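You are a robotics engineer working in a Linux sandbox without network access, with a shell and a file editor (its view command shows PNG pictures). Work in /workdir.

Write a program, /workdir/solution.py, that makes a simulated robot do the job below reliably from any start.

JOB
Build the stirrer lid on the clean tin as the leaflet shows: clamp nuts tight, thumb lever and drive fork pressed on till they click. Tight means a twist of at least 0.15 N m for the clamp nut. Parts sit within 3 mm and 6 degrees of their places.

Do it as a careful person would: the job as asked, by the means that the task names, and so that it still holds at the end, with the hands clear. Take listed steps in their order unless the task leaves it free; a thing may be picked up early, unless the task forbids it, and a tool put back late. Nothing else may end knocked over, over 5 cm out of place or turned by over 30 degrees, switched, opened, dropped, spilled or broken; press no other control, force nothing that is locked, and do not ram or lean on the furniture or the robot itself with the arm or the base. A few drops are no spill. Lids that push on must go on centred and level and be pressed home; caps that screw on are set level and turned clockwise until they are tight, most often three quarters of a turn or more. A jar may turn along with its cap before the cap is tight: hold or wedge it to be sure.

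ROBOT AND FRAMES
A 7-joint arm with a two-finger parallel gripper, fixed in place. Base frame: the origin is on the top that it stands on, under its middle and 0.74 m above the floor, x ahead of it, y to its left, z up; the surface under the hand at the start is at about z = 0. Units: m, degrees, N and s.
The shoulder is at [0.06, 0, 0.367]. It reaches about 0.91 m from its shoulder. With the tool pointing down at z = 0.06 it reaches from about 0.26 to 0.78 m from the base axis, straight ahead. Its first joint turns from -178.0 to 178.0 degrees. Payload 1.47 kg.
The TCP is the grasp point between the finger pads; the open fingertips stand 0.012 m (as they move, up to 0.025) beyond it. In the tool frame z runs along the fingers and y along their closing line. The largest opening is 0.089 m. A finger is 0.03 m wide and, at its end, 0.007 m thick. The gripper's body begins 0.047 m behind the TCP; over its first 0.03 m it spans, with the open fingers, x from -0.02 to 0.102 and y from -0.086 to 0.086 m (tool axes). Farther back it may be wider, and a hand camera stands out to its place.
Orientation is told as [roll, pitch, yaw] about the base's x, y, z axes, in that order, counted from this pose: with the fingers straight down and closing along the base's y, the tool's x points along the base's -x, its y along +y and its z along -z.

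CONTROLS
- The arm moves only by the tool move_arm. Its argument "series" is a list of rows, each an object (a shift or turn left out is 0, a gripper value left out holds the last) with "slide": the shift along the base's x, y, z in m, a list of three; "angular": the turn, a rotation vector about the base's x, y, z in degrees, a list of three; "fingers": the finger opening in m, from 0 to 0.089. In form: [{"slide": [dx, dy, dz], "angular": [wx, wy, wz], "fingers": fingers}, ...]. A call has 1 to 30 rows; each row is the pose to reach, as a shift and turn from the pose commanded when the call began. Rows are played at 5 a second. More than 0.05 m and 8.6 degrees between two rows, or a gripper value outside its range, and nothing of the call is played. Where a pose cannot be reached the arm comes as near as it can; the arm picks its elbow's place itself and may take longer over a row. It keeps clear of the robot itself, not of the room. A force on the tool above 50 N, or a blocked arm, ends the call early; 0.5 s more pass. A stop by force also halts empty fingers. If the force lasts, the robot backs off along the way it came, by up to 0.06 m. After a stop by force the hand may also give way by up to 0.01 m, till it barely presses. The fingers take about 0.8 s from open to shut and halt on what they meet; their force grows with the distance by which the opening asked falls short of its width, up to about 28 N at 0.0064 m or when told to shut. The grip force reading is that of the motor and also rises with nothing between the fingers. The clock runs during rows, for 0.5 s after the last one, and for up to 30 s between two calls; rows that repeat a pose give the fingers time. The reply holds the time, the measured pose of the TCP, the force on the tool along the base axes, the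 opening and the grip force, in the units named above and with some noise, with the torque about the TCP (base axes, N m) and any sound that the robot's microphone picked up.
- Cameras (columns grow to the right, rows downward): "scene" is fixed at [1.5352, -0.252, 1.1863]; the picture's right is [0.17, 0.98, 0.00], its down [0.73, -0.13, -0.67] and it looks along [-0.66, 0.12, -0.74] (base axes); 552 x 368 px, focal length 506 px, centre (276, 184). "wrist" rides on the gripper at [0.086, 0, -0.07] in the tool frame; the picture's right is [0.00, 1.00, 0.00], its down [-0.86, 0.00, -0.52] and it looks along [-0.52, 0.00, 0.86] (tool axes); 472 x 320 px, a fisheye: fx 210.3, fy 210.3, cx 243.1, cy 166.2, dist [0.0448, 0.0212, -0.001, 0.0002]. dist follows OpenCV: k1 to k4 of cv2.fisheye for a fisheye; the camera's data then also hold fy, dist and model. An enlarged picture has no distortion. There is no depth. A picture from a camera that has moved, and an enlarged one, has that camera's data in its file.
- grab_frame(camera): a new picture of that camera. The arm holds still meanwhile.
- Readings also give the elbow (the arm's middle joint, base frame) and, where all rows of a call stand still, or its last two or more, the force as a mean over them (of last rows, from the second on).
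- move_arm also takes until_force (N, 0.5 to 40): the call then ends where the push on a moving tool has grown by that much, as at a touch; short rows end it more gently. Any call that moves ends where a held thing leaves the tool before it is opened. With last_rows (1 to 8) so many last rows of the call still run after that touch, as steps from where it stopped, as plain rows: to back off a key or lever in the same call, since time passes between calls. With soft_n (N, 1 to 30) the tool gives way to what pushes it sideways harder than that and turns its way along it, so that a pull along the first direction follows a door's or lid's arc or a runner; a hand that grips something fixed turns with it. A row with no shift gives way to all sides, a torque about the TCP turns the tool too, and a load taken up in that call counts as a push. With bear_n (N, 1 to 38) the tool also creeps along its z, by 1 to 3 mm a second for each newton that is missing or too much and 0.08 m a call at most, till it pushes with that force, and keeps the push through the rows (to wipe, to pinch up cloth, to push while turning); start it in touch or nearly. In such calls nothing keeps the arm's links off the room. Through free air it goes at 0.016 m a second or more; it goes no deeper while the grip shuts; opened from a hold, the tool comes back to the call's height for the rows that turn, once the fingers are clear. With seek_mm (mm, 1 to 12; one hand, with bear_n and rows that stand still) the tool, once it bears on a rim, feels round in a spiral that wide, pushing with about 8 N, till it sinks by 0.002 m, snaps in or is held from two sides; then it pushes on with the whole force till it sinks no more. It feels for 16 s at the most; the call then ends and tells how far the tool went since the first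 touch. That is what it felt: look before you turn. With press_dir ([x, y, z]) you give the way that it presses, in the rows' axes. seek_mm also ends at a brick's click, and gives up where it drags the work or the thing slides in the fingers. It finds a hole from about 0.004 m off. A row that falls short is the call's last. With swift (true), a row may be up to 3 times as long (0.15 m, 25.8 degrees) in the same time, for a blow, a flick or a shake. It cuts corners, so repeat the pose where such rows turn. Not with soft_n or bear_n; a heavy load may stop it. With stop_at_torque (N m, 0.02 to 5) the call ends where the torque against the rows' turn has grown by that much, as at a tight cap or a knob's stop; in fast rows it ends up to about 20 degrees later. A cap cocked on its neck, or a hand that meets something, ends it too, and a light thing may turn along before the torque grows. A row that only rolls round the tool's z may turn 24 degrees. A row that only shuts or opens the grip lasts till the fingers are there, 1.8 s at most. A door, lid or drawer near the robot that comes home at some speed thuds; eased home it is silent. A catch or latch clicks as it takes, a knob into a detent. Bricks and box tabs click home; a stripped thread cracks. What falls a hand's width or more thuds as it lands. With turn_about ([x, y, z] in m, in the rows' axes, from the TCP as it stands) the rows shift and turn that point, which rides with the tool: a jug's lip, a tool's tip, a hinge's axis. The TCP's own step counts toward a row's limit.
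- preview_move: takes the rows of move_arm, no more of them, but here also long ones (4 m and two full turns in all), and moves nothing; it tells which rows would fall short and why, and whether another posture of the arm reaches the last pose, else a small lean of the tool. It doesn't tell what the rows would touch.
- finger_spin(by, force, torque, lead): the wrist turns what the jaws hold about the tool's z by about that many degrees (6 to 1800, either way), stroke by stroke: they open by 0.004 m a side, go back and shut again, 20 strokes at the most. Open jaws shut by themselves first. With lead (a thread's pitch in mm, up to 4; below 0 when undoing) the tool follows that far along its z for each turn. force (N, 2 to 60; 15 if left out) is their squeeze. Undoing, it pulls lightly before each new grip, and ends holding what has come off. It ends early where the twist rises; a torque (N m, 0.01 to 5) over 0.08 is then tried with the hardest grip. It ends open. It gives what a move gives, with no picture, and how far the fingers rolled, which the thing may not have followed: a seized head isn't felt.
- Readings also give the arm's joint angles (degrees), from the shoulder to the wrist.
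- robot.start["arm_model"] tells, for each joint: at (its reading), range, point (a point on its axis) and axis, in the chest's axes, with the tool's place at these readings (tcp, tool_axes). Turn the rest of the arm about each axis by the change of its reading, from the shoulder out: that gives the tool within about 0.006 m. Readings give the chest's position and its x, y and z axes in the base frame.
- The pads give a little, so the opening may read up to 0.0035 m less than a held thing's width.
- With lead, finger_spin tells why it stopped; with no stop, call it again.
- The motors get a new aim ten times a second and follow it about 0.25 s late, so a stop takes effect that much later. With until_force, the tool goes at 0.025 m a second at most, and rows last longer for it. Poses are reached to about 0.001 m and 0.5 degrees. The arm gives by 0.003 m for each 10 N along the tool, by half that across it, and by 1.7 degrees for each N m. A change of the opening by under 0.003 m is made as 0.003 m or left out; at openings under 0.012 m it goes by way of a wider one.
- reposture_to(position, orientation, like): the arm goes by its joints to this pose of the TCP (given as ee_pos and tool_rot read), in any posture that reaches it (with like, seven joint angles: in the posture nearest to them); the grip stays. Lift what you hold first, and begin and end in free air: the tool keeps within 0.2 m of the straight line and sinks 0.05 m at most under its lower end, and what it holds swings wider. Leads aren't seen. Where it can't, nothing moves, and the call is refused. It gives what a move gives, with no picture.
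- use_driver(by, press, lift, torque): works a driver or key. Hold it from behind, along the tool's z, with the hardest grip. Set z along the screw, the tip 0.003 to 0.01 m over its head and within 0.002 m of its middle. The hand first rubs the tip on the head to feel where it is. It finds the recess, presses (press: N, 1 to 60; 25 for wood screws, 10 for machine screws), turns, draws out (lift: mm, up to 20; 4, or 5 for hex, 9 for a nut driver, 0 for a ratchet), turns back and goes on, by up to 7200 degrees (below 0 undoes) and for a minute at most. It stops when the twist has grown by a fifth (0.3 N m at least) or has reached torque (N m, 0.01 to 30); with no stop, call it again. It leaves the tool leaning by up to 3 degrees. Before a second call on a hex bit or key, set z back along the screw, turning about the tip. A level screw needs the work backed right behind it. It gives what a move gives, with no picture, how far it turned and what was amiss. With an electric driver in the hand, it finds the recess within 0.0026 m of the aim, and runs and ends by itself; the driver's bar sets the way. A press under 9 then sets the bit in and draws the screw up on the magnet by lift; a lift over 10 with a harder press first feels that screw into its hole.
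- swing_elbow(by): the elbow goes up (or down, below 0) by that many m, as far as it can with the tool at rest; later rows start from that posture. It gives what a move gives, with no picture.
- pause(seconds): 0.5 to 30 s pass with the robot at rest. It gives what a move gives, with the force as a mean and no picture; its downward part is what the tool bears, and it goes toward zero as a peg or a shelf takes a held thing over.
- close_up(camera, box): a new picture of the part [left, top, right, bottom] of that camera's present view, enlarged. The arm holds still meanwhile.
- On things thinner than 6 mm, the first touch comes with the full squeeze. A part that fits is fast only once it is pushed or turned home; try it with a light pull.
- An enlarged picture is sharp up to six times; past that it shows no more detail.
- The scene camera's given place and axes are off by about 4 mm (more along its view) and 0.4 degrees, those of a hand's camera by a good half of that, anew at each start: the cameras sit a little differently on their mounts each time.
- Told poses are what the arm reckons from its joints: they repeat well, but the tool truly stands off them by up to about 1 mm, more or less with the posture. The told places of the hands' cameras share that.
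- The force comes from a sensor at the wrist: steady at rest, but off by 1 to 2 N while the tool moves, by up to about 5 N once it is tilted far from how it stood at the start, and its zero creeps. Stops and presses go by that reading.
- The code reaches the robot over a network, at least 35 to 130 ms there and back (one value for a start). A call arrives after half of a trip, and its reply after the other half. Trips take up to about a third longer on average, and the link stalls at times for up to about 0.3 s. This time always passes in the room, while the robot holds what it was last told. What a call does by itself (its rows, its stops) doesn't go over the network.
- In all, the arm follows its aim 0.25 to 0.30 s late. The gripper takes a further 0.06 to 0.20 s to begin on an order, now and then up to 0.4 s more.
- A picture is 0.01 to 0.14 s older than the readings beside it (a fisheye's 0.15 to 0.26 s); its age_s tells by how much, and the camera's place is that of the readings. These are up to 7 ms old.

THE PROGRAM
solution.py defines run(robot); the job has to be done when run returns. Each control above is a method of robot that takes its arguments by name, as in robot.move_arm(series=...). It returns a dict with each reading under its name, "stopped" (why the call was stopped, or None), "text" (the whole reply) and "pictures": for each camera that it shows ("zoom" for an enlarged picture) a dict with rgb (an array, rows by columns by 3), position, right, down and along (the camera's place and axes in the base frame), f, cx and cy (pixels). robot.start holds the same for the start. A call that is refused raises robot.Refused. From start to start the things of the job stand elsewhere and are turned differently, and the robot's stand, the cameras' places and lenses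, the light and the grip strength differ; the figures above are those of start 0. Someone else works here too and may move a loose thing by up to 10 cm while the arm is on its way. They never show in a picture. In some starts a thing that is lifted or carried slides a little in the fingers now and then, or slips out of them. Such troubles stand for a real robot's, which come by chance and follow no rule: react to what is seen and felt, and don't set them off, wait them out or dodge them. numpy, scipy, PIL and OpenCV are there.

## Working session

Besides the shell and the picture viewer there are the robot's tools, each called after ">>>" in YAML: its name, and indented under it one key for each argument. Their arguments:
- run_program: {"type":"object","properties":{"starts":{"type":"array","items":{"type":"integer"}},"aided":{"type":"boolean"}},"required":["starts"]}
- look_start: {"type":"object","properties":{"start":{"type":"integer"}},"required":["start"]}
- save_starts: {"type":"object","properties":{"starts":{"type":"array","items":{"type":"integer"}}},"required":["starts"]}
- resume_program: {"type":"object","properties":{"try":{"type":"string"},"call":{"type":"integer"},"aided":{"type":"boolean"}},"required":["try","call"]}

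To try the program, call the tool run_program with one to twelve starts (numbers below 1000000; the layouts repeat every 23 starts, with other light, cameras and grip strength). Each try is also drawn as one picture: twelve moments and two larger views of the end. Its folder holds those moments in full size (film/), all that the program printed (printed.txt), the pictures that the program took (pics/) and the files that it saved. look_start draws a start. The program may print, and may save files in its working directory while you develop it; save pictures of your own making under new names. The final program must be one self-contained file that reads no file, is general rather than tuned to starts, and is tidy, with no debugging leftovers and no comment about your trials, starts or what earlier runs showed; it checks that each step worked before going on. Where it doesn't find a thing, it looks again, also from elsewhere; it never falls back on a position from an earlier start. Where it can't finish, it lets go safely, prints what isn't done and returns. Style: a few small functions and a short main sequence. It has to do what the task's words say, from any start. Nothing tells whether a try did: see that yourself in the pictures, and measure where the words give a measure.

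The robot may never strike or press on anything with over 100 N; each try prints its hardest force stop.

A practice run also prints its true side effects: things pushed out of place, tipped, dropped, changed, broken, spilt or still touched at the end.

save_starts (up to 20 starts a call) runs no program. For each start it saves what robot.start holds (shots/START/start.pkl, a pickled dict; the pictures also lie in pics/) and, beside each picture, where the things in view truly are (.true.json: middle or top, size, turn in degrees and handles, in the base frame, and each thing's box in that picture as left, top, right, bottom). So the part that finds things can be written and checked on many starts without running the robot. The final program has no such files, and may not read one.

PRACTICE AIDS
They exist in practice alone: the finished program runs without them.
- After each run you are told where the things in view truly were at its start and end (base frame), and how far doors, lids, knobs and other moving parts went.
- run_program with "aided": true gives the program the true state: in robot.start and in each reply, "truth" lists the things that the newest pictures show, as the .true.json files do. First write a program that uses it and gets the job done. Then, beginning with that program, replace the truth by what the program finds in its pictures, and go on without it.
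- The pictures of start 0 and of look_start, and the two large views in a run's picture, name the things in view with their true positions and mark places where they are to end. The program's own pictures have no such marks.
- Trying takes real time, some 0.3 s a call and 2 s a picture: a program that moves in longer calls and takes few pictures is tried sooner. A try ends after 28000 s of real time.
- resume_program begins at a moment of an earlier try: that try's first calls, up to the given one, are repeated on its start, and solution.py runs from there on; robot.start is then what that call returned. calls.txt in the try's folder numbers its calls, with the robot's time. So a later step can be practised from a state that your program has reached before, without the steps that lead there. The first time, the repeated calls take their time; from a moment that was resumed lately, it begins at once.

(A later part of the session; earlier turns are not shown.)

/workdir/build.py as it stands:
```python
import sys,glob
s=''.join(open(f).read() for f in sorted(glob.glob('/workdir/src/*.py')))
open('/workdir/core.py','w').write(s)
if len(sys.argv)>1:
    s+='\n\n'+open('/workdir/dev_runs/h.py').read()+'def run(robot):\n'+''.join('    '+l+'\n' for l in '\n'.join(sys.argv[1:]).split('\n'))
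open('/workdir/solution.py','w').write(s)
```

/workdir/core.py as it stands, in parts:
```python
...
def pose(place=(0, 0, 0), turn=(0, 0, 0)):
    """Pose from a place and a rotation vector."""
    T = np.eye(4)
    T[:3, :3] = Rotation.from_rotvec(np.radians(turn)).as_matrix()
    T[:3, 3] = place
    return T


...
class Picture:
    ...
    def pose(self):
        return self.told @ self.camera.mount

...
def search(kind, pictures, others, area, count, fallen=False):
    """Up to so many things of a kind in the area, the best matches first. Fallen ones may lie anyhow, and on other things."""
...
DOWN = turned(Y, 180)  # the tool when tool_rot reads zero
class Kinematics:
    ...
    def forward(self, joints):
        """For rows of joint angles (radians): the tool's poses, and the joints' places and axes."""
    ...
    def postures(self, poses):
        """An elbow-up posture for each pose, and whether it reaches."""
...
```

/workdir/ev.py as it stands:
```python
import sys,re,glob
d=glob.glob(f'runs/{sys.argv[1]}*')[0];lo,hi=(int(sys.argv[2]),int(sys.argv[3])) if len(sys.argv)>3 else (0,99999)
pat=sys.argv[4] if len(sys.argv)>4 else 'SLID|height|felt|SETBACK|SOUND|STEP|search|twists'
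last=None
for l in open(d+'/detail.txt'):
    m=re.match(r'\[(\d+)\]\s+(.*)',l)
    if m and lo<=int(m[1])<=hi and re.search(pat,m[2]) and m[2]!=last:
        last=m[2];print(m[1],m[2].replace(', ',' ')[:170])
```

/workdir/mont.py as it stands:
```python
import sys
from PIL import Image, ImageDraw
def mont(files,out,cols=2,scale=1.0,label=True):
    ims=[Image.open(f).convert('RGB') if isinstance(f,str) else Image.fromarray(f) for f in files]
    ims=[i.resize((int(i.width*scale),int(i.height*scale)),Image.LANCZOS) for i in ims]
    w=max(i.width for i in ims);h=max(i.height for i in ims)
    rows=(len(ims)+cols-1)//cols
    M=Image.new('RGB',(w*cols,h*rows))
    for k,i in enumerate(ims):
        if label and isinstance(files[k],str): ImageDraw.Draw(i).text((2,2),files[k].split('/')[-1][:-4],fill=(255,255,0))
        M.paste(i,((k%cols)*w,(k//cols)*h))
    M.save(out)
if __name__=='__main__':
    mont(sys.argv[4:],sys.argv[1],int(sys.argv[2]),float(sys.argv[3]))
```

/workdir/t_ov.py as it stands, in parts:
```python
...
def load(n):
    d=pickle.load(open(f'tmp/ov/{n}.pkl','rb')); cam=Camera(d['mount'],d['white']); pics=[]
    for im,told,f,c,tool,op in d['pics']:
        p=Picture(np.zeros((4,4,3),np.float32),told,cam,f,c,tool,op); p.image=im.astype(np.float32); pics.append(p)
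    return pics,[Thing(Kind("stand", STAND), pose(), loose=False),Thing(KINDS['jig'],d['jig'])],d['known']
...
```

```bash
cd /workdir && grep -E "^(117[0-9]|118[0-2]) " runs/055_start43/log.txt | cut -c1-250; grep -E "^(14[6-9]|15[0-7]) " runs/055_start42/log.txt | cut -c1-250; grep -c "slipped out" runs/0[2-9]*/printed.txt | grep -v ":0" | tr '\n' ' '; echo; grep -h "slipped out" runs/0[2-9]*/printed.txt | sort | uniq -c;  grep -h "SLID" runs/04[34]*/detail.txt runs/05*/detail.txt | head -30
```

```text
1170 move_arm {} rows=1 t=1591.0 ee_pos=[292.2, -445.0, 34.9] tool_rot=[0.0, 0.1, 69.7] ft_force=[-0.1, 0.5, -0.3] mean force=[0.0, 0.51, -0.27] ft_torque=[-0.07, -0.03, 0.02] width=14.1 gripper_force=27.9
1171 close_up {'camera': 'wrist'} rows=0 
1172 close_up {'camera': 'wrist'} rows=0 
1173 close_up {'camera': 'wrist'} rows=0 
1174 close_up {'camera': 'wrist'} rows=0 
1175 move_arm {} rows=7 t=1593.3 ee_pos=[291.9, -445.4, 60.2] tool_rot=[0.0, 0.1, 69.7] ft_force=[0.3, 0.6, -0.3] mean force=[0.22, 0.73, -0.33] ft_torque=[-0.09, 0.01, 0.02] width=14.1 gripper_force=28.2
1176 move_arm {} rows=3 t=1594.4 ee_pos=[291.8, -445.5, 64.0] tool_rot=[0.0, 0.1, 69.7] ft_force=[0.3, 0.5, -0.5] mean force=[0.22, 0.59, -0.4] ft_torque=[-0.06, 0.02, 0.01] width=14.1 gripper_force=28.2
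1177 reposture_to {} rows=0 t=1596.0 ee_pos=[233.6, -485.7, 138.0] tool_rot=[-0.6, 1.0, 89.8] ft_force=[-3.1, -2.7, 3.7] ft_torque=[0.2, -0.35, 0.01] width=0.0 gripper_force=22.1 STOP the held thing left the tool; the commanded pose is now the measur
1178 pause {'seconds': 1} rows=0 t=1597.6 ee_pos=[238.7, -479.0, 132.0] tool_rot=[-0.6, 0.2, 90.2] ft_force=[0.0, 0.3, -0.5] mean force=[-0.11, 0.44, -0.42] ft_torque=[-0.03, -0.03, 0.02] width=0.0 gripper_force=22.6
1179 reposture_to {} rows=0 t=1598.8 ee_pos=[229.6, -529.1, 217.3] tool_rot=[-0.2, 0.2, 79.9] ft_force=[-0.2, 0.7, -0.3] ft_torque=[-0.09, -0.06, 0.01] width=0.0 gripper_force=23.0
1180 move_arm {} rows=3 t=1600.0 ee_pos=[230.2, -529.0, 217.0] tool_rot=[-0.1, 0.2, 80.0] ft_force=[0.0, 0.6, -0.3] mean force=[-0.1, 0.57, -0.37] ft_torque=[-0.07, -0.02, 0.01] width=0.0 gripper_force=22.4
1181 close_up {'camera': 'wrist'} rows=0 
1182 close_up {'camera': 'wrist'} rows=0 
146 move_arm {} rows=1 t=205.8 ee_pos=[220.3, 22.8, 45.6] tool_rot=[0.1, -32.4, 104.5] ft_force=[0.1, -0.2, -0.4] mean force=[-0.27, -0.37, 0.15] ft_torque=[0.08, -0.01, 0.01] width=26.0 gripper_force=28.2
147 close_up {'camera': 'wrist'} rows=0 
148 close_up {'camera': 'wrist'} rows=0 
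149 close_up {'camera': 'wrist'} rows=0 
150 close_up {'camera': 'wrist'} rows=0 
151 move_arm {} rows=7 t=209.1 ee_pos=[220.4, 22.8, 70.9] tool_rot=[0.1, -32.4, 104.4] ft_force=[-0.3, -0.3, -2.1] mean force=[-0.2, -0.18, -1.81] ft_torque=[0.11, -0.04, -0.02] width=26.0 gripper_force=27.5
152 move_arm {} rows=3 t=210.3 ee_pos=[220.2, 23.2, 76.2] tool_rot=[0.1, -32.4, 104.4] ft_force=[-0.4, -0.1, -1.7] mean force=[-0.38, -0.12, -1.58] ft_torque=[0.06, -0.06, -0.03] width=26.0 gripper_force=28.2
153 reposture_to {} rows=0 t=211.7 ee_pos=[220.3, 22.9, 126.1] tool_rot=[0.0, -32.2, 104.5] ft_force=[0.1, -0.3, -1.9] ft_torque=[0.1, -0.01, 0.0] width=26.0 gripper_force=27.9
154 reposture_to {} rows=0 t=213.1 ee_pos=[293.6, 49.8, 225.1] tool_rot=[-0.7, -30.5, 155.7] ft_force=[2.7, -1.8, 5.0] ft_torque=[0.05, -0.05, -0.02] width=0.0 gripper_force=23.1 STOP the held thing left the tool; the commanded pose is now the measur
155 pause {'seconds': 1} rows=0 t=214.8 ee_pos=[287.2, 50.0, 220.5] tool_rot=[-0.5, -31.4, 155.4] ft_force=[0.2, -0.4, 0.0] mean force=[0.13, -0.38, 0.01] ft_torque=[0.07, 0.03, 0.0] width=0.0 gripper_force=23.2
156 reposture_to {} rows=0 t=216.0 ee_pos=[383.5, 8.1, 291.2] tool_rot=[0.1, -0.1, 160.2] ft_force=[0.2, -0.3, 0.7] ft_torque=[0.05, 0.03, -0.01] width=0.0 gripper_force=22.3
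157 move_arm {} rows=3 t=217.2 ee_pos=[383.2, 8.2, 290.8] tool_rot=[0.1, -0.1, 160.1] ft_force=[0.0, -0.3, 0.0] mean force=[-0.02, -0.35, 0.07] ft_torque=[0.03, 0.0, 0.0] width=0.0 gripper_force=22.7
runs/025_start23/printed.txt:14 runs/025_start25/printed.txt:1 runs/025_start27/printed.txt:13 runs/025_start28/printed.txt:2 runs/025_start29/printed.txt:13 runs/026_start7/printed.txt:2 runs/026_start9/printed.txt:2 runs/031_start31/printed.txt:1 runs/037_start51/printed.txt:1 runs/043_start13/printed.txt:1 runs/050_start37/printed.txt:1 runs/053_start101/printed.txt:1 runs/053_start18/printed.txt:1 runs/055_start33/printed.txt:1 runs/055_start42/printed.txt:1 runs/055_start43/printed.txt:2 runs/055_start44/printed.txt:1 
     14 Trying again: the clamp slipped out of the hand.
      3 Trying again: the fork slipped out of the hand.
      4 Trying again: the lever slipped out of the hand.
      4 Trying again: the lid slipped out of the hand.
     18 Trying again: the nut slipped out of the hand.
      5 Trying again: the paddle slipped out of the hand.
      3 Trying again: the seal slipped out of the hand.
      4 Trying again: the slide slipped out of the hand.
      3 Trying again: the spring slipped out of the hand.
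[198] SLID [0.3, -0.0, -0.4, 0.0, -2.2, 0.0] 0.69
[201] SLID [0.5, -0.0, -0.7, -0.0, 0.1, 0.0] 0.76
[645] SLID [-0.7, -0.0, -1.6, -0.0, -0.1, 0.0] 0.74
[945] SLID [0.4, -0.0, -1.0, 0.1, -3.0, -0.0] 0.64
[1216] SLID [0.8, -0.0, 0.2, -0.1, 6.6, -0.1] 0.55
[557] SLID [-0.3, 0.0, -1.7, -0.0, 0.1, 0.0] 0.74
[816] SLID [0.5, -0.0, -1.8, 0.1, -5.4, -0.0] 0.63
[1129] SLID [-0.0, -0.0, -0.2, 0.0, -3.3, -0.2] 0.74
[1298] SLID [-0.4, -0.0, 0.9, -0.1, 4.0, 0.0] 0.68
[432] SLID [0.5, 0.0, 1.2, -0.0, 5.4, -0.0] 0.76
[520] SLID [0.3, 0.0, 0.4, 0.0, -1.6, 0.0] 0.7
[545] SLID [2.7, 0.3, -1.8, -0.0, -1.4, 0.1] 0.72
[1037] SLID [1.9, 0.1, -2.1, -0.1, 0.5, -0.0] 0.66
[1128] SLID [0.6, -0.1, -0.9, -0.0, -1.9, 0.1] 0.72
[1133] SLID [1.7, 0.2, -3.3, -0.0, -0.6, -0.1] 0.73
[1178] SLID [-0.1, -0.1, 0.3, 0.1, 4.1, -0.0] 0.77
[157] SLID [0.1, 0.0, -1.8, -0.1, 1.0, 0.0] 0.72
[286] SLID [0.5, -0.0, -0.5, -0.0, -1.2, -0.0] 0.78
[377] SLID [0.6, 0.1, -1.3, -0.0, -1.3, 0.3] 0.77
[500] SLID [-1.1, 0.1, 1.0, -0.0, -7.8, 0.0] 0.68
[525] SLID [0.8, -0.0, -0.9, 0.0, -0.4, -0.0] 0.77
[936] SLID [-2.0, 0.0, -3.2, 0.1, 13.2, -0.0] 0.71
[1062] SLID [-0.3, 0.2, -0.1, -0.1, 3.9, 0.1] 0.72
[444] SLID [-0.7, -0.1, -2.5, 0.1, -0.2, 0.0] 0.76
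[371] SLID [0.3, 0.0, -0.9, -0.0, -1.2, 0.0] 0.76
[534] SLID [0.3, 0.0, -0.7, -0.0, -1.4, 0.1] 0.75
[574] SLID [0.5, -0.1, -0.3, 0.1, -2.9, -0.0] 0.65
[937] SLID [-1.6, 0.0, 0.3, -0.1, -3.6, -0.0] 0.63
[1291] SLID [-0.2, -0.0, 0.5, 0.0, 4.4, 0.0] 0.67
[382] SLID [0.9, 0.2, -2.8, -0.0, 0.1, 0.3] 0.74
```

```bash
cd /workdir && grep -v "  line  left\|  fit \|  grip \|WATCH" runs/055_start43/detail.txt | awk '/STEP 2 /{f=1} /STEP 11 /{f=0} f' | cut -c1-190 | awk '!/REFUSED/ || (c++%6==0)' | head -150
```

```text
[179] STEP 2 seal
[179]   plan seal [80.1, -279.0, 6.4] None
[179] SETBACK the seal cannot be gripped
[191]   search seal [(0.68, [79.9, -278.4, 6.7], [0.0, 0.0, 1.0])]
[191]   plan seal [79.9, -278.4, 6.7] c7.7 w20 t-13/-13 to[142.8, -353.8, 157.8] at[-5.7, -0.0, 26.5]
[204]   line 5 left[0.9, 0.2, -0.8] f[0.3, 0.4, -0.1] w28.5  
[231]   line 8 left[0.0, -0.6, 4.1] f[0.3, 2.4, 8.8] w19.5 stopped in row 12: the force o 
[231] height -0.2
[240]   lid [-0.2, 0.1, -0.1, -0.0, -0.0, 0.2] 0.68
[240] INSPECT seal [-0.5, 0.9, 34.2] [0.1, 0.2, -0.0] 0.82
[244]   line 4 left[0.2, -0.4, 12.5] f[0.3, 0.4, 0.7] w0.0 stopped in row 15: the force o 
[245] push [0.5, -0.8, 34.3] [0.3, 1.0, 4.4]
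[246] push [0.4, -0.4, 34.1] [-0.1, 1.8, 7.9]
[247] push [0.4, -0.8, 34.1] [-0.4, 2.7, 12.0]
[248] push [0.2, -0.5, 30.4] [-0.0, 0.8, 7.9]
[249] push [0.2, -0.7, 30.0] [-0.2, 2.2, 11.2]
[250] push [0.2, -0.3, 29.2] [0.0, 1.0, 11.2]
[251] push [0.3, -0.4, 28.9] [-0.6, 2.7, 15.1]
[252] push [0.2, -0.7, 26.7] [-0.5, 3.2, 15.7]
[253] push [0.1, -0.5, 24.9] [-1.2, 1.9, 15.4]
[259]   line 4 left[0.3, -0.2, 28.1] f[0.0, 0.7, 1.5] w12.0 stopped in row 13: the force o 
[260] push [0.1, -0.5, 25.1] [0.5, 1.0, 4.5]
[261] push [0.2, -0.7, 25.0] [0.6, 3.5, 9.1]
[262] push [0.4, -0.7, 24.9] [-0.5, 3.8, 12.6]
[263] push [0.4, -0.9, 24.5] [-1.0, 5.8, 16.6]
[264] push [0.1, -0.7, 23.9] [-0.3, 3.7, 16.4]
[265] push [0.5, -0.6, 21.3] [0.0, 3.5, 16.4]
[266] push [0.3, -0.5, 19.5] [-1.1, 2.0, 15.5]
[267] push [0.4, -0.6, 17.6] [0.5, 0.9, 14.9]
[268] push [0.1, -0.7, 16.3] [0.5, 0.8, 15.0]
[269] push [0.0, -0.4, 14.0] [-0.1, -0.9, 15.0]
[270] push [0.1, -0.4, 12.0] [1.1, 0.2, 15.0]
[271] push [0.0, -0.3, 10.6] [-0.0, -0.8, 15.0]
[272] push [0.1, -0.5, 7.6] [0.5, 0.4, 14.6]
[273] push [0.1, -0.3, 5.9] [-0.1, -0.6, 14.9]
[274] push [0.3, 0.1, 4.0] [-0.4, -0.6, 14.9]
[275] push [0.0, -0.3, 2.4] [0.6, 0.7, 15.0]
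[276] push [0.1, -0.3, -0.0] [-0.5, -0.0, 16.0]
[277] push [0.2, -0.4, -0.1] [-0.8, 1.9, 20.4]
[287]   lid [-0.5, 0.3, -0.0, 0.0, 0.0, 0.0] 0.69
[287] INSPECT seal [-0.6, 0.5, 0.1] [-0.9, 0.9, -0.0] 0.85
[287] DONE 2 seal 703s [-0.3, -0.7, 0.1, 0.0, -0.0, 105.0]
[287] STEP 3 clamp
[287]   plan clamp [301.1, -246.9, 5.8] c0.4 w16 t-13/13 to[134.3, -311.0, 140.1] at[-2.1, 0.0, 29.2]
[287]   plan clamp [441.7, -331.1, 5.9] c0.6 w16 t-13/13 to[134.3, -311.0, 140.1] at[-2.1, 0.0, 29.2]
[287]   plan clamp [220.3, -485.2, 5.6] c0.5 w16 t-13/13 to[134.3, -311.0, 140.1] at[-2.1, 0.0, 29.2]
[287]   plan clamp [487.6, -244.3, 6.0] c1.5 w16 t-19/7 to[134.3, -311.0, 140.1] at[7.8, 0.0, 29.4]
[296]   line 5 left[0.2, -0.7, -0.1] f[0.3, 0.5, 0.4] w24.0  
[320]   line 4 left[0.6, -0.2, 5.3] f[0.0, 0.7, 1.0] w16.0 stopped in row 23: the force o 
[320] height 1.4
[324] REFUSED reposture_to [136.3, -296.4, 236.9] [0.0, 20.0, 100.0] [-75.1, -40.5, 0.0, 174.3, -3.8, 26.3, 8.0] it found no way there; nothing moved
[331] REFUSED reposture_to [132.6, -300.6, 282.0] [0.0, 15.3, 99.8] [-75.8, -42.7, -0.0, 165.1, -1.7, 42.3, 5.5] it found no way there; nothing moved
[340] REFUSED reposture_to [142.1, -318.0, 301.8] [-0.1, 19.8, 99.9] [-74.7, -42.7, -0.0, 163.7, -2.7, 39.3, 7.1] it found no way there; nothing moved
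[348] SETBACK the arm finds no way
[349] REFUSED reposture_to [136.3, -296.4, 236.9] [0.0, 20.0, 100.0] [-75.1, -40.5, 0.0, 174.3, -3.8, 26.3, 8.0] it found no way there; nothing moved
[355] REFUSED reposture_to [136.3, -296.4, 286.9] [0.0, 20.0, 100.0] [-74.7, -48.2, -0.0, 169.0, -2.9, 39.3, 7.2] it found no way there; nothing moved
[363] REFUSED reposture_to [148.7, -339.3, 314.9] [-0.2, 19.9, 99.9] [-74.6, -37.9, -0.0, 158.8, -2.8, 39.2, 7.3] it found no way there; nothing moved
[370] SETBACK the arm finds no way
[377]   lid [-0.2, -0.1, 0.1, -0.0, -0.0, 0.0] 0.67
[377] INSPECT clamp [-0.9, -0.2, -0.1] [1.1, 0.2, -0.5] 0.74
[377] DONE 3 clamp 766s [-0.9, -0.2, -0.1, -0.0, -0.0, -0.5]
[377] STEP 4 clamp
[377]   plan clamp [441.7, -331.1, 5.9] c0.9 w16 t-19/7 to[98.1, -347.0, 140.1] at[1.8, 0.0, 29.4]
[377]   plan clamp [220.3, -485.2, 5.6] c0.7 w16 t-19/7 to[98.1, -347.0, 140.1] at[1.8, 0.0, 29.4]
[377]   plan clamp [487.6, -244.3, 6.0] c1.5 w16 t13/-13 to[98.1, -347.0, 140.1] at[-6.9, 0.0, 29.2]
[386]   line 5 left[-0.0, 0.1, -0.3] f[0.1, 0.3, 0.1] w23.2  
[410]   line 4 left[0.3, -0.7, 4.5] f[0.3, 1.0, 0.4] w16.0 stopped in row 23: the force o 
[410] height 0.4
[420]   lid [0.2, 0.0, 0.1, 0.0, -0.0, 0.4] 0.69
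[420] INSPECT clamp [-0.9, 0.2, 0.2] [-0.6, -0.5, 0.6] 0.78
[420] DONE 4 clamp 822s [-0.9, 0.2, 0.2, -0.0, 0.0, 0.6]
[420] STEP 5 clamp
[420]   plan clamp [441.7, -331.1, 5.9] c1.2 w16 t6/-19 to[148.9, -398.3, 139.9] at[-0.1, 0.0, 29.9]
[420]   plan clamp [487.6, -244.3, 6.0] c1.2 w16 t13/-13 to[148.9, -398.3, 139.9] at[-6.9, 0.0, 29.2]
[429]   line 5 left[-0.0, 0.0, 0.6] f[-0.1, 0.6, 0.3] w23.2  
[453]   line 4 left[0.4, -0.5, 4.6] f[-0.1, 1.3, 0.9] w16.0 stopped in row 24: the force o 
[453] height 0.7
[462]   lid [0.1, 0.1, 0.0, 0.0, 0.0, 0.1] 0.65
[462] INSPECT clamp [0.6, 0.4, 0.1] [0.7, 0.6, 0.9] 0.83
[462] DONE 5 clamp 886s [0.6, 0.4, 0.1, -0.0, 0.0, 0.9]
[462] STEP 6 clamp
[462]   plan clamp [487.6, -244.3, 6.0] c1.5 w16 t6/-19 to[184.9, -362.3, 140.1] at[-6.1, 0.0, 29.9]
[472]   line 5 left[0.2, -0.2, -0.1] f[0.2, 0.6, 0.3] w23.2  
[496]   line 4 left[0.2, -0.1, 4.9] f[0.3, 1.1, 1.3] w16.0 stopped in row 24: the force o 
[496] height 0.7
[505]   lid [0.5, -0.4, 0.3, 0.0, 0.0, -0.1] 0.65
[505] INSPECT clamp [0.7, -0.5, 0.5] [0.3, 0.2, 0.0] 0.82
[505] DONE 6 clamp 958s [0.7, -0.5, 0.5, 0.0, 0.0, 0.0]
[505] STEP 7 nut
[505]   plan nut [531.2, -277.9, 10.7] c6.3 w22 t-32/59 to[500.0, -280.0, 0.0] at[-4.2, -0.0, 27.4]
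[505]   plan nut [257.7, 55.0, 10.6] c9.2 w22 t-21/-21 to[406.8, -151.7, 10.9] at[14.0, 0.0, 19.0]
[505]   plan nut [328.4, -368.1, 10.4] c5.1 w22 t51/-39 to[320.0, -380.0, 0.0] at[-3.7, -0.0, 28.6]
[505]   plan nut [378.2, -419.6, 10.9] c5.1 w22 t-38/52 to[400.0, -380.0, 0.0] at[-0.7, -0.0, 28.2]
[514]   line 5 left[0.3, -0.2, -0.3] f[-0.1, 0.9, 0.3] w30.4  
[525]   line 3 left[-0.2, 0.1, 2.6] f[-0.3, 0.7, 0.9] w22.1 stopped in row 11: the force o 
[527]   plan nut [531.2, -277.9, 10.7] c6.3 w22 t-32/59 to[500.0, -280.0, 0.0] at[-4.2, -0.0, 27.4]
[527]   plan nut [257.7, 55.0, 10.6] c12.2 w22 t-21/-21 to[406.8, -151.7, 10.9] at[14.0, 0.0, 19.0]
[527]   plan nut [328.4, -368.1, 10.4] c5.1 w22 t51/-39 to[320.0, -380.0, 0.0] at[-3.7, -0.0, 28.6]
[527]   plan nut [400.0, -380.0, 13.5] c0.1 w22 t0/0 to[134.8, -311.3, 152.3] at[0.0, 0.0, 26.9]
[538]   line 5 left[0.0, -0.1, 0.3] f[-0.3, 0.5, 0.4] w28.5  
[562]   line 4 left[-0.1, 0.1, 4.6] f[-0.6, 1.4, 0.5] w22.1 stopped in row 10: the force o 
[562] height 0.2
[571]   lid [0.3, 0.5, -0.1, 0.0, -0.0, 0.1] 0.69
[571] INSPECT nut [0.3, -0.3, 5.6] [-0.3, -0.8, 0.0] 0.7
[571] SKEW -1.1 0.74
[575]   line 5 left[0.1, -0.3, -0.1] f[-0.4, 1.0, 0.2] w28.5  
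[605] STOP stopped in row 11: the torque grew by the amount asked; the commanded pose is now the measured one
[608] twists 8 [17.2, 20.2, 23.2]
[617]   lid [0.2, 1.8, 0.1, 0.0, -0.0, -1.6] 0.64
[617] INSPECT nut [0.0, -0.4, 0.5] [-0.7, -0.8, -0.0] 0.66
[617] SKEW 0.0 0.77
[617] DONE 7 nut 1271s [-0.1, -0.4, 0.5, 0.0, 0.0, -15.0]
[617] STEP 8 nut
[617]   plan nut [531.2, -277.9, 10.7] c6.2 w22 t-32/59 to[400.0, -380.0, 0.0] at[-4.2, -0.0, 27.4]
[617]   plan nut [257.7, 55.0, 10.6] c8.8 w22 t-21/-21 to[402.3, -393.3, 10.9] at[14.0, 0.0, 19.0]
[617]   plan nut [328.4, -368.1, 10.4] c5.0 w22 t51/-39 to[380.0, -400.0, 0.0] at[-3.7, -0.0, 28.6]
[627]   line 5 left[0.6, -0.3, -0.1] f[-0.3, 0.2, -0.3] w28.5  
[639]   line 3 left[0.5, -0.7, 3.5] f[-0.3, 1.2, 0.3] w22.1 stopped in row 11: the force o 
[641]   plan nut [531.2, -277.9, 10.7] c6.3 w22 t-32/59 to[500.0, -280.0, 0.0] at[-4.2, -0.0, 27.4]
[641]   plan nut [257.7, 55.0, 10.6] c12.2 w22 t-21/-21 to[406.8, -151.7, 10.9] at[14.0, 0.0, 19.0]
[641]   plan nut [380.0, -400.0, 13.5] c0.1 w22 t0/0 to[97.8, -343.9, 152.1] at[0.0, 0.0, 26.9]
[651]   line 5 left[0.2, 0.1, 0.3] f[-0.4, 0.6, 0.1] w28.8  
[675]   line 4 left[0.0, -0.4, 4.2] f[0.0, 0.8, 0.3] w22.1 stopped in row 8: the force on 
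[675] height 0.1
[684]   lid [0.1, -0.2, 0.2, -0.0, 0.0, 0.5] 0.69
[684] INSPECT nut [-0.3, -0.1, 6.4] [-0.7, 0.3, -0.0] 0.71
[684] SKEW -0.8 0.76
[688]   line 5 left[0.4, -0.7, 0.1] f[-0.3, 0.8, 0.2] w28.5  
[718] STOP stopped in row 11: the torque grew by the amount asked; the commanded pose is now the measured one
[724] twists 8 [6.9, 1.9, 18.9, 17.9, 22.9, 19.9]
[733]   lid [0.8, 0.0, -0.0, 0.0, -0.0, -0.1] 0.66
[733] INSPECT nut [-0.4, 0.0, 0.2] [-0.2, 0.4, 0.0] 0.68
[733] SKEW 0.1 0.79
[733] DONE 8 nut 1552s [-0.3, -0.1, 0.2, 0.0, -0.0, 30.0]
[733] STEP 9 nut
[733]   plan nut [531.2, -277.9, 10.7] c6.1 w22 t-32/59 to[380.0, -400.0, 0.0] at[-4.2, -0.0, 27.4]
[733]   plan nut [257.7, 55.0, 10.6] c9.1 w22 t-21/-21 to[382.3, -413.3, 10.9] at[14.0, 0.0, 19.0]
[742]   line 5 left[-0.1, -0.1, -0.0] f[-0.4, 1.0, 0.0] w28.5  
[752]   line 3 left[-0.2, -0.3, 3.4] f[-0.7, 0.9, 0.7] w22.1 stopped in row 11: the force o 
[754]   plan nut [380.0, -400.0, 13.5] c0.1 w22 t0/0 to[147.9, -395.8, 152.1] at[0.0, 0.0, 26.9]
[754]   plan nut [257.7, 55.0, 10.6] c12.2 w22 t-21/-21 to[406.8, -151.7, 10.9] at[14.0, 0.0, 19.0]
[765]   line 5 left[-0.8, -0.6, -0.6] f[-0.2, 0.7, -0.2] w28.8  
[789]   line 4 left[-0.1, 0.0, 3.9] f[0.1, 1.4, 0.1] w21.6 stopped in row 9: the force on 
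[789] height -0.6
[798]   lid [-0.6, -0.3, -0.2, -0.0, -0.0, 0.4] 0.65
[798] INSPECT nut [0.0, -0.1, 6.2] [-0.2, 0.2, 0.0] 0.67
[798] SKEW -3.9 0.72
[802]   line 5 left[0.4, 0.1, 0.3] f[-0.1, 0.9, 0.0] w28.5  
[811]   line 5 left[0.2, 0.2, -0.4] f[0.0, 0.8, -0.2] w27.2  
[841] STOP stopped in row 11: the torque grew by the amount asked; the commanded pose is now the measured one
```

```bash
cd /workdir && python3 ev.py 055_start43 841 1159 'SLID|height|felt|SETBACK|SOUND|STEP|search|twists|SKEW|INSPECT|  lid \[|lid \[' ; grep -c REFUSED runs/05[05]*/detail.txt | tr '\n' ' '; echo; grep -h REFUSED runs/0[3-5]*/detail.txt | sed 's/.*reposture_to//' | python3 -c "
import sys,re,numpy as np
S=set()
for l in sys.stdin:
    a=re.findall(r'\[.*?\]',l)
    if len(a)<3: print(l[:100]); continue
    p,o,q=map(eval,a[:3]); k=tuple(np.round(np.array(q)[[1,3,5]]/4))
    if k not in S: S.add(k); print(np.round(p),np.round(o),np.round(q),l.split(']')[-1][:30].strip())
"
```

```text
844 twists 8 [11.6 23.6 21.6]
853 lid [1.4 0.0 0.1 0.0 0.0 -0.2] 0.65
853 INSPECT nut [-0.1 -0.2 0.1] [0.3 0.6 0.0] 0.7
853 SKEW 0.3 0.78
853 STEP 10 nut
869 SETBACK the nut slipped out of the hand
881 search nut [(0.52 [411.6 -82.7 10.6] [1.0 -0.0 0.0])]
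938 height -0.0
947 lid [-0.2 -0.4 -0.1 -0.0 -0.0 0.3] 0.67
947 INSPECT nut [0.1 -0.1 6.7] [-0.0 -0.1 0.0] 0.71
947 SKEW 0.5 0.76
983 twists 8 [10.0 23.0 22.0]
992 lid [0.5 0.2 0.0 0.0 0.0 0.0] 0.68
992 INSPECT nut [0.0 -0.2 -0.2] [-0.9 -0.0 -0.0] 0.69
992 SKEW 3.3 0.73
992 SETBACK the clamp has turned under its nut
998 lid [-0.0 0.1 0.0 0.0 0.0 -0.0] 0.68
998 INSPECT nut [0.0 -0.1 -0.3] [-0.6 -0.0 0.0] 0.67
998 SKEW 3.3 0.75
1023 twists 1 [9.0 26.0 20.0]
1032 lid [0.4 -0.4 -0.0 0.0 0.0 0.3] 0.69
1032 INSPECT nut [0.2 -0.1 -0.3] [-0.6 -0.1 -0.0] 0.7
1032 SKEW -3.5 0.72
1032 SETBACK the clamp has turned under its nut
1038 lid [0.0 0.1 -0.0 -0.0 0.0 0.1] 0.67
1038 INSPECT nut [0.1 -0.2 -0.3] [-0.9 -0.2 0.0] 0.67
1038 SKEW -3.6 0.69
1064 twists 1 [6.0 16.0 24.0 20.0]
1073 lid [-0.2 -0.0 0.1 0.0 0.0 -0.1] 0.69
1073 INSPECT nut [0.1 -0.3 -0.2] [-1.0 -0.1 0.0] 0.7
1073 SKEW -3.4 0.71
1073 SETBACK the clamp has turned under its nut
1079 lid [-0.0 -0.0 0.1 0.0 0.0 -0.0] 0.69
1079 INSPECT nut [0.1 -0.2 -0.2] [-0.8 -0.1 0.0] 0.68
1079 SKEW -3.4 0.7
1110 twists 1 [9.0 18.0 18.0 16.0 13.0 16.0 15.0 19.0 20.0]
1119 lid [-0.0 0.1 -0.1 0.0 -0.0 -0.2] 0.68
1119 INSPECT nut [0.1 -0.0 -0.2] [-0.8 -0.0 0.0] 0.66
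1119 SKEW -3.9 0.73
1119 SETBACK the clamp has turned under its nut
1125 lid [0.2 -0.0 0.1 0.0 0.0 0.0] 0.68
1125 INSPECT nut [0.0 0.0 -0.1] [-0.6 -0.2 -0.0] 0.69
1125 SKEW -4.1 0.74
1150 twists 1 [11.0 21.0 25.0]
1159 lid [-0.2 -0.0 0.0 0.0 0.0 -0.0] 0.69
1159 INSPECT nut [0.0 -0.2 -0.2] [-1.1 0.1 0.0] 0.7
1159 SKEW -2.5 0.72
1159 STEP 11 slide
runs/050_start35/detail.txt:0 runs/050_start36/detail.txt:0 runs/050_start37/detail.txt:0 runs/050_start38/detail.txt:0 runs/050_start39/detail.txt:0 runs/050_start40/detail.txt:3 runs/055_start33/detail.txt:1 runs/055_start41/detail.txt:0 runs/055_start42/detail.txt:60 runs/055_start43/detail.txt:54 runs/055_start44/detail.txt:3 runs/055_start66/detail.txt:0 
[439.  60.  89.] [ 16.  13. -96.] [ -8.  19.  -1. 155. -53. -17. -37.] it found no way there; nothin
[538. 148. 270.] [ -0.  23. 160.] [ 21.   0.  -0. 132. -28.  33.  63.] it found no way there; nothin
[357. 241. 105.] [ 14.  12. -80.] [ 27.  13.  -1. 157. -45. -10. -26.] it found no way there; nothin
[395. -70. 157.] [  8.  16. 173.] [-14.  -8.  -2. 166. -39.   8.  30.] it found no way there; nothin
[369.  60. 410.] [   0.   46. -120.] [-18. -49.  -0. 154.  48.  71. -93.] it found no way there; nothin
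[290. 265. 123.] [-15.  -1. 150.] [ 56.   2.   2. 161.  48.   2.  40.] it found no way there; nothin
[ 396. -283.  146.] [  23.   17. -154.] [-52.  12.  -1. 153. -45. -16. -29.] it found no way there; nothin
[ 365. -233.   88.] [  10.   18. -177.] [-47.  18.  -0. 159. -26. -17. -22.] it found no way there; nothin
[ 366. -190.  114.] [  -0.   26. -140.] [ -41.    8.    1.  150.   59.   30. -134.] it found no way there; nothin
[698. -29. 143.] [-31.  -2.  93.] [  1.  36.  -0. 111.  48.   4.  42.] it found no way there; nothin
[ 449. -107.  194.] [  28.    1. -172.] [  5.  -1. -11. 146. -47.  38.  25.] it found no way there; nothin
[600. 108. 196.] [  0.  52. 160.] [ 33.  32.   0. 127.  71. -42. -25.] it found no way there; nothin
[346. -82. 190.] [ -0.  16. 152.] [-16. -29.   0. 175. -10.  18.  21.] it found no way there; nothin
[ 694. -278.  169.] [   2.   -7. -143.] [-21.  58.  -0.  54.  -7.  69. -56.] it found no way there; nothin
[ 469. -254.  251.] [  26.  -13. -110.] [ -8.  -4. -25. 145. -33.  12. -77.] it found no way there; nothin
[ 438. -283.  161.] [  15.  -11. -137.] [-11.  12. -23. 138. -26.  21. -54.] it found no way there; nothin
[ 188. -304.  475.] [ -0.  18. 113.] [-67. -43.   0. 134.  -0.  71.   0.] it found no way there; nothin
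[ 202. -305.  485.] [ -0.  17. 114.] [-64. -41.  -0. 131.  -0.  73.   1.] it found no way there; nothin
[ 188. -304.  525.] [ -0.  18. 113.] [-67. -41.   0. 125.   0.  78.   0.] it found no way there; nothin
[ 189. -307.  509.] [  0.  18. 113.] [-67. -41.  -0. 128.  -0.  76.   0.] it found no way there; nothin
[ 136. -296.  237.] [  0.  20. 100.] [-75. -40.   0. 174.  -4.  26.   8.] it found no way there; nothin
[ 133. -299.  233.] [  0.  17. 100.] [-76. -37.   1. 172.  -2.  29.   6.] it found no way there; nothin
[ 136. -296.  287.] [  0.  20. 100.] [-75. -48.  -0. 169.  -3.  39.   7.] it found no way there; nothin
[ 135. -300.  260.] [  0.  18. 100.] [-76. -42.   1. 170.  -1.  35.   6.] it found no way there; nothin
[ 134. -301.  246.] [  0.  16. 100.] [-77. -39.   2. 170.  -0.  32.   5.] it found no way there; nothin
[ 133. -301.  282.] [  0.  15. 100.] [-76. -43.  -0. 165.  -2.  42.   6.] it found no way there; nothin
[ 133. -302.  244.] [ -0.  15. 100.] [-77. -37.   2. 169.  -0.  33.   4.] it found no way there; nothin
[ 142. -318.  302.] [ -0.  20. 100.] [-75. -43.  -0. 164.  -3.  39.   7.] it found no way there; nothin
[ 140. -309.  247.] [ -0.  20. 100.] [-74. -38.  -1. 171.  -4.  27.   9.] it found no way there; nothin
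[ 142. -316.  252.] [ -0.  20. 100.] [-74. -37.  -1. 169.  -5.  28.   9.] it found no way there; nothin
[ 144. -322.  307.] [ -0.  20. 100.] [-75. -42.  -0. 162.  -3.  40.   7.] it found no way there; nothin
[ 144. -324.  282.] [ -0.  20. 100.] [-74. -39.  -1. 165.  -4.  34.   8.] it found no way there; nothin
[ 149. -339.  315.] [ -0.  20. 100.] [-75. -38.  -0. 159.  -3.  39.   7.] it found no way there; nothin
[ 148. -341.  352.] [ -0.  20. 100.] [-75. -40.  -0. 154.  -2.  46.   7.] it found no way there; nothin
[ 148. -342.  327.] [ -0.  20. 100.] [-74. -38.  -1. 157.  -4.  42.   8.] it found no way there; nothin
[   8. -157.  217.] [ -0.  20. -40.] [-89. -49.   0. 174. -16.  70. 139.] it found no way there; nothin
[   8. -157.  223.] [ -0.  20. -40.] [-88. -50.   0. 173. -16.  71. 138.] it found no way there; nothin
[   8. -164.  291.] [  0.  18. -40.] [-89. -54.   0. 163. -14.  84. 134.] it found no way there; nothin
[   8. -164.  328.] [  0.  18. -40.] [-88. -55.   0. 158. -13.  90. 133.] it found no way there; nothin
[   8. -157.  244.] [ -0.  20. -40.] [-88. -53.   0. 170. -15.  76. 137.] it found no way there; nothin
[ 452. -192.  274.] [ -0.  20. 140.] [-25. -13.  -0. 147. -11.  28.  24.] it found no way there; nothin
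[ 224. -256.   83.] [-0. 10. 98.] [-68.   9.  -2. 161. -73.   1.  85.] it found no way there; nothin
[ 207. -290.   63.] [-0. 25. 60.] [-58.  15.  -2. 153. -94.  21. 152.] it found no way there; nothin
```

```bash
cd /workdir && python3 build.py >/dev/null; cat > tmp/refus.py <<'E'
import sys,re; sys.path.insert(0,'/workdir')
from devlib import *
from core import *
st=pickle.load(open('shots/20/start.pkl','rb')); M=Kinematics(st)
def T_of(p,o):
    T=pose(p); T[:3,:3]=Rotation.from_euler('xyz',o,degrees=True).as_matrix()@DOWN[:3,:3]; return T
def feat(q):
    T,P,A=M.forward(q); e=P[:,3]; d=norm(e[:,:2]-(-100,165),axis=1); return T,P,A,e,d
acc=[];dur=[]
for d in glob.glob('runs/05[05]*'):
    last=None
    for l in open(d+'/log.txt'):
        if 'ee_pos' not in l: continue
        T=T_of(eval(re.search(r'ee_pos=(\[.*?\])',l)[1]),eval(re.search(r'tool_rot=(\[.*?\])',l)[1])); t=float(re.search(r' t=([\d.]+)',l)[1])
        if 'reposture' in l and 'STOP' not in l:
            acc.append(T)
            if last and last[2]: dur.append((last[0],T,t-last[1]))
        last=(T,t,'reposture' in l)
q,ok=M.postures(np.array(acc)); q=q[ok]; T,P,A,e,d=feat(q)
print('accepted',len(q)); 
for i in np.argsort(d)[:14]: print(round(d[i]),np.round(np.degrees(q[i])),np.round(e[i]))
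print('most folded'); 
for i in np.argsort(-q[:,3])[:8]: print(round(d[i]),np.round(np.degrees(q[i])),np.round(T[i,:3,3]))
R={}
for f in glob.glob('runs/05*/detail.txt'):
    for l in open(f):
        if 'REFUSED' in l:
            a=re.findall(r'\[.*?\]',l)[1:]; qq=np.array(eval(a[2])); R[tuple(np.round(qq/4))]=qq
q=np.radians(list(R.values())); T,P,A,e,d=feat(q); print('refused')
for i in np.argsort(d): print(round(d[i]),np.round(np.degrees(q[i])),np.round(e[i]))
a,ok1=M.postures(np.array([x[0] for x in dur])); b,ok2=M.postures(np.array([x[1] for x in dur])); dq=np.degrees(np.abs(a-b)); tt=np.array([x[2] for x in dur]); mm=np.array([norm((x[0]-x[1])[:3,3]) for x in dur])
for lo,hi in [(0,5),(5,10),(10,15),(15,20),(20,30),(30,45),(45,60),(60,120)]:
    k=ok1&ok2&(dq.max(1)>=lo)&(dq.max(1)<hi)
    if k.any(): print(lo,hi,k.sum(),'t',np.percentile(tt[k],[10,50,90]).round(1),'mm',np.median(mm[k]).round())
E
./py tmp/refus.py
```

```text
accepted 2668
103 [-37. -36.  -0. 134.   0.  82.  16.] [-43.  79. 635.]
105 [-63. -38.  -0. 128.   1.  74.   1.] [ -3. 125. 630.]
105 [-37. -36.  -0. 134.   0.  82.  17.] [-42.  78. 636.]
106 [-66. -39.  -0. 123.   0.  79.   0.] [  1. 133. 627.]
109 [-67. -39.  -0. 121.   0.  80.  -0.] [  4. 132. 628.]
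109 [-65. -38.  -0. 121.   0.  80.   0.] [  1. 126. 630.]
109 [-67. -39.  -0. 128.   0.  77.  -0.] [  5. 133. 628.]
110 [-67. -39.   0. 128.  -0.  77.   0.] [  4. 131. 628.]
110 [-67. -39.   0. 121.  -0.  80.  -0.] [  5. 132. 628.]
110 [-67. -39.   0. 130.  -0.  71.   0.] [  5. 131. 628.]
110 [-67. -39.   0. 129.  -0.  71.   0.] [  5. 131. 628.]
110 [-67. -39.  -0. 128.   0.  77.  -0.] [  5. 132. 628.]
111 [-19. -45.  -0. 166.   1.  65.   7.] [-100.   54.  612.]
111 [-67. -38.   0. 129.  -0.  71.   0.] [  5. 130. 629.]
most folded
198 [  3. -21.   0. 178.   1.  38.   2.] [219.  11. 116.]
203 [-81. -16.  -1. 178.  32.   7. 130.] [  75. -268.  134.]
162 [-89. -34.  -0. 178.  12.  26. 144.] [  75. -268.  184.]
234 [ 42. -21.   0. 177.   1.  38.   1.] [180. 108. 117.]
165 [-89. -33.  -0. 177.  16.  26. 136.] [  75. -268.  183.]
165 [-88. -33.  -0. 177.  14.  24. 141.] [  76. -272.  182.]
176 [-93. -56.   0. 176. -13.  69. -47.] [   8. -156.  216.]
195 [-21. -18.   0. 176.  36.  48.  24.] [220.  23. 126.]
refused
98 [-64. -41.  -0. 131.  -0.  73.   1.] [ -6. 136. 623.]
98 [-67. -43.   0. 134.  -0.  71.   0.] [ -3. 150. 616.]
106 [-67. -40.  -0. 126.  -0.  78.   0.] [  2. 135. 626.]
107 [-67. -40.  -0. 123.  -0.  78.   0.] [  2. 134. 626.]
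112 [-75. -48.  -0. 169.  -3.  39.   7.] [ 11. 177. 601.]
117 [-74. -42.  -1. 168.  -4.  34.   8.] [ 17. 151. 620.]
118 [-75. -43.  -0. 164.  -3.  39.   7.] [ 18. 154. 618.]
119 [-75. -42.  -0. 162.  -3.  40.   7.] [ 18. 151. 620.]
121 [-76. -43.  -0. 165.  -2.  42.   6.] [ 21. 155. 618.]
123 [-75. -40.   0. 174.  -4.  26.   8.] [ 21. 145. 624.]
123 [-75. -40.  -0. 154.  -2.  46.   7.] [ 21. 143. 625.]
123 [-74. -39.  -1. 168.  -4.  31.   9.] [ 20. 137. 628.]
124 [-74. -38.  -1. 157.  -4.  42.   8.] [ 19. 134. 630.]
124 [-74. -39.  -1. 165.  -4.  34.   8.] [ 20. 137. 628.]
124 [-73. -37.  -2. 158.  -4.  39.   8.] [ 19. 129. 632.]
126 [-74. -38.  -1. 171.  -4.  27.   9.] [ 22. 134. 630.]
126 [-74. -37.  -1. 166.  -4.  31.   9.] [ 21. 130. 632.]
127 [-75. -38.  -0. 168.  -4.  30.   8.] [ 23. 133. 631.]
127 [-75. -38.  -0. 159.  -3.  39.   7.] [ 23. 134. 630.]
129 [-74. -36.  -1. 169.  -5.  27.   9.] [ 23. 126. 634.]
130 [-77. -39.   1. 168.  -1.  36.   5.] [ 28. 140. 628.]
132 [-77. -39.   2. 170.  -0.  32.   5.] [ 30. 139. 629.]
134 [-76. -37.   1. 172.  -2.  29.   6.] [ 29. 131. 633.]
136 [-77. -37.   2. 169.  -0.  33.   4.] [ 32. 132. 632.]
152 [-16. -30.   0. 175. -10.  19.  20.] [-35.  27. 648.]
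157 [-89. -49.   0. 174. -16.  70. 139.] [ 55. 188. 597.]
157 [-88. -50.   0. 173. -16.  71. 138.] [ 55. 192. 595.]
157 [-88. -53.   0. 170. -15.  77. 137.] [ 53. 202. 586.]
161 [-88. -55.   0. 158. -13.  90. 133.] [ 55. 210. 578.]
162 [-89. -54.   0. 163. -14.  84. 134.] [ 56. 208. 580.]
215 [-25. -13.  -0. 147. -11.  28.  24.] [ 46.   7. 664.]
266 [ -8.  -4. -25. 145. -33.  12. -77.] [ 84. -26. 662.]
322 [-68.   9.  -2. 161. -73.   1.  85.] [ 95. -91. 648.]
335 [-11.  12. -23. 138. -26.  21. -54.] [164. -41. 643.]
356 [-58.  15.  -2. 153. -94.  21. 152.] [ 127. -109.  636.]
495 [-21.  58.  -0.  54.  -7.  69. -56.] [ 318. -100.  477.]
0 5 21 t [0.9 1.1 1.7] mm 12.0
5 10 107 t [0.9 1.  1.5] mm 50.0
10 15 43 t [1.  1.2 1.8] mm 52.0
15 20 62 t [1.1 1.2 1.8] mm 129.0
20 30 120 t [1.2 1.3 2.1] mm 130.0
30 45 210 t [1.4 1.6 2.3] mm 181.0
45 60 108 t [1.7 1.9 2.3] mm 152.0
60 120 309 t [2.  2.3 2.8] mm 129.0
```

```bash
cd /workdir && ls -t runs | head -20 && wc -l src/*.py tmp/final_v2.py tmp/final_v3.py solution.py && cat final.py
```

```text
055_start43
055_start44
055_start41
055_start66
055_start33
055_start42
053_start18
053_start21
053_start19
053_start101
053_start22
053_start20
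052_start39
051_start39
050_start38
050_start37
050_start40
050_start36
050_start35
050_start39
   153 src/a_geom.py
   148 src/b_models.py
   279 src/c_vision.py
   189 src/d_arm.py
   230 src/e_plan.py
   230 src/f_bench.py
   511 src/g_job.py
  1715 tmp/final_v2.py
  1731 tmp/final_v3.py
  1740 solution.py
  6926 total
import glob,re,ast,builtins
s=''.join(open(f).read() for f in sorted(glob.glob('/workdir/src/*.py')))
s=''.join(l for l in s.splitlines(True) if not re.match(r'\s*(say|watch)\(',l))
doc='''"""Builds the stirrer lid on the tin.

Things are found and measured by fitting simple shapes to the edges in the hand camera's pictures. Each part is then
fetched, lined up by sight, lowered by feel, pressed or screwed home and inspected; after a setback the step is tried again.
"""
'''
s=doc+s
open('/workdir/solution.py','w').write(s)
t=ast.parse(s)
loads={n.id for n in ast.walk(t) if isinstance(n,ast.Name) and isinstance(n.ctx,ast.Load)}|{n.attr for n in ast.walk(t) if isinstance(n,ast.Attribute) and isinstance(n.ctx,ast.Load)}
stores={n.id for n in ast.walk(t) if isinstance(n,ast.Name) and isinstance(n.ctx,ast.Store)}|{n.name for n in ast.walk(t) if isinstance(n,(ast.FunctionDef,ast.ClassDef))}|{n.arg for n in ast.walk(t) if isinstance(n,ast.arg)}|{(a.asname or a.name) for n in ast.walk(t) if isinstance(n,(ast.Import,ast.ImportFrom)) for a in n.names}|{n.name for n in ast.walk(t) if isinstance(n,ast.ExceptHandler)}
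attrs={n.attr for n in ast.walk(t) if isinstance(n,ast.Attribute) and isinstance(n.ctx,ast.Store)}
print('undefined',{n.id for n in ast.walk(t) if isinstance(n,ast.Name)}-stores-set(dir(builtins)))
print('unused',(stores|attrs)-loads-{None})
for f in ast.walk(t):
    if isinstance(f,ast.FunctionDef):
        u=({n.id for n in ast.walk(f) if isinstance(n,ast.Name) and isinstance(n.ctx,ast.Store)}|{a.arg for a in f.args.args})-{n.id for n in ast.walk(f) if isinstance(n,ast.Name) and isinstance(n.ctx,ast.Load)}-{'_','self'}
        if u: print(f.name,u)
print(len(s.splitlines()),'lines; longest',max(map(len,s.splitlines())),[i+1 for i,l in enumerate(s.splitlines()) if len(l)>135])
```

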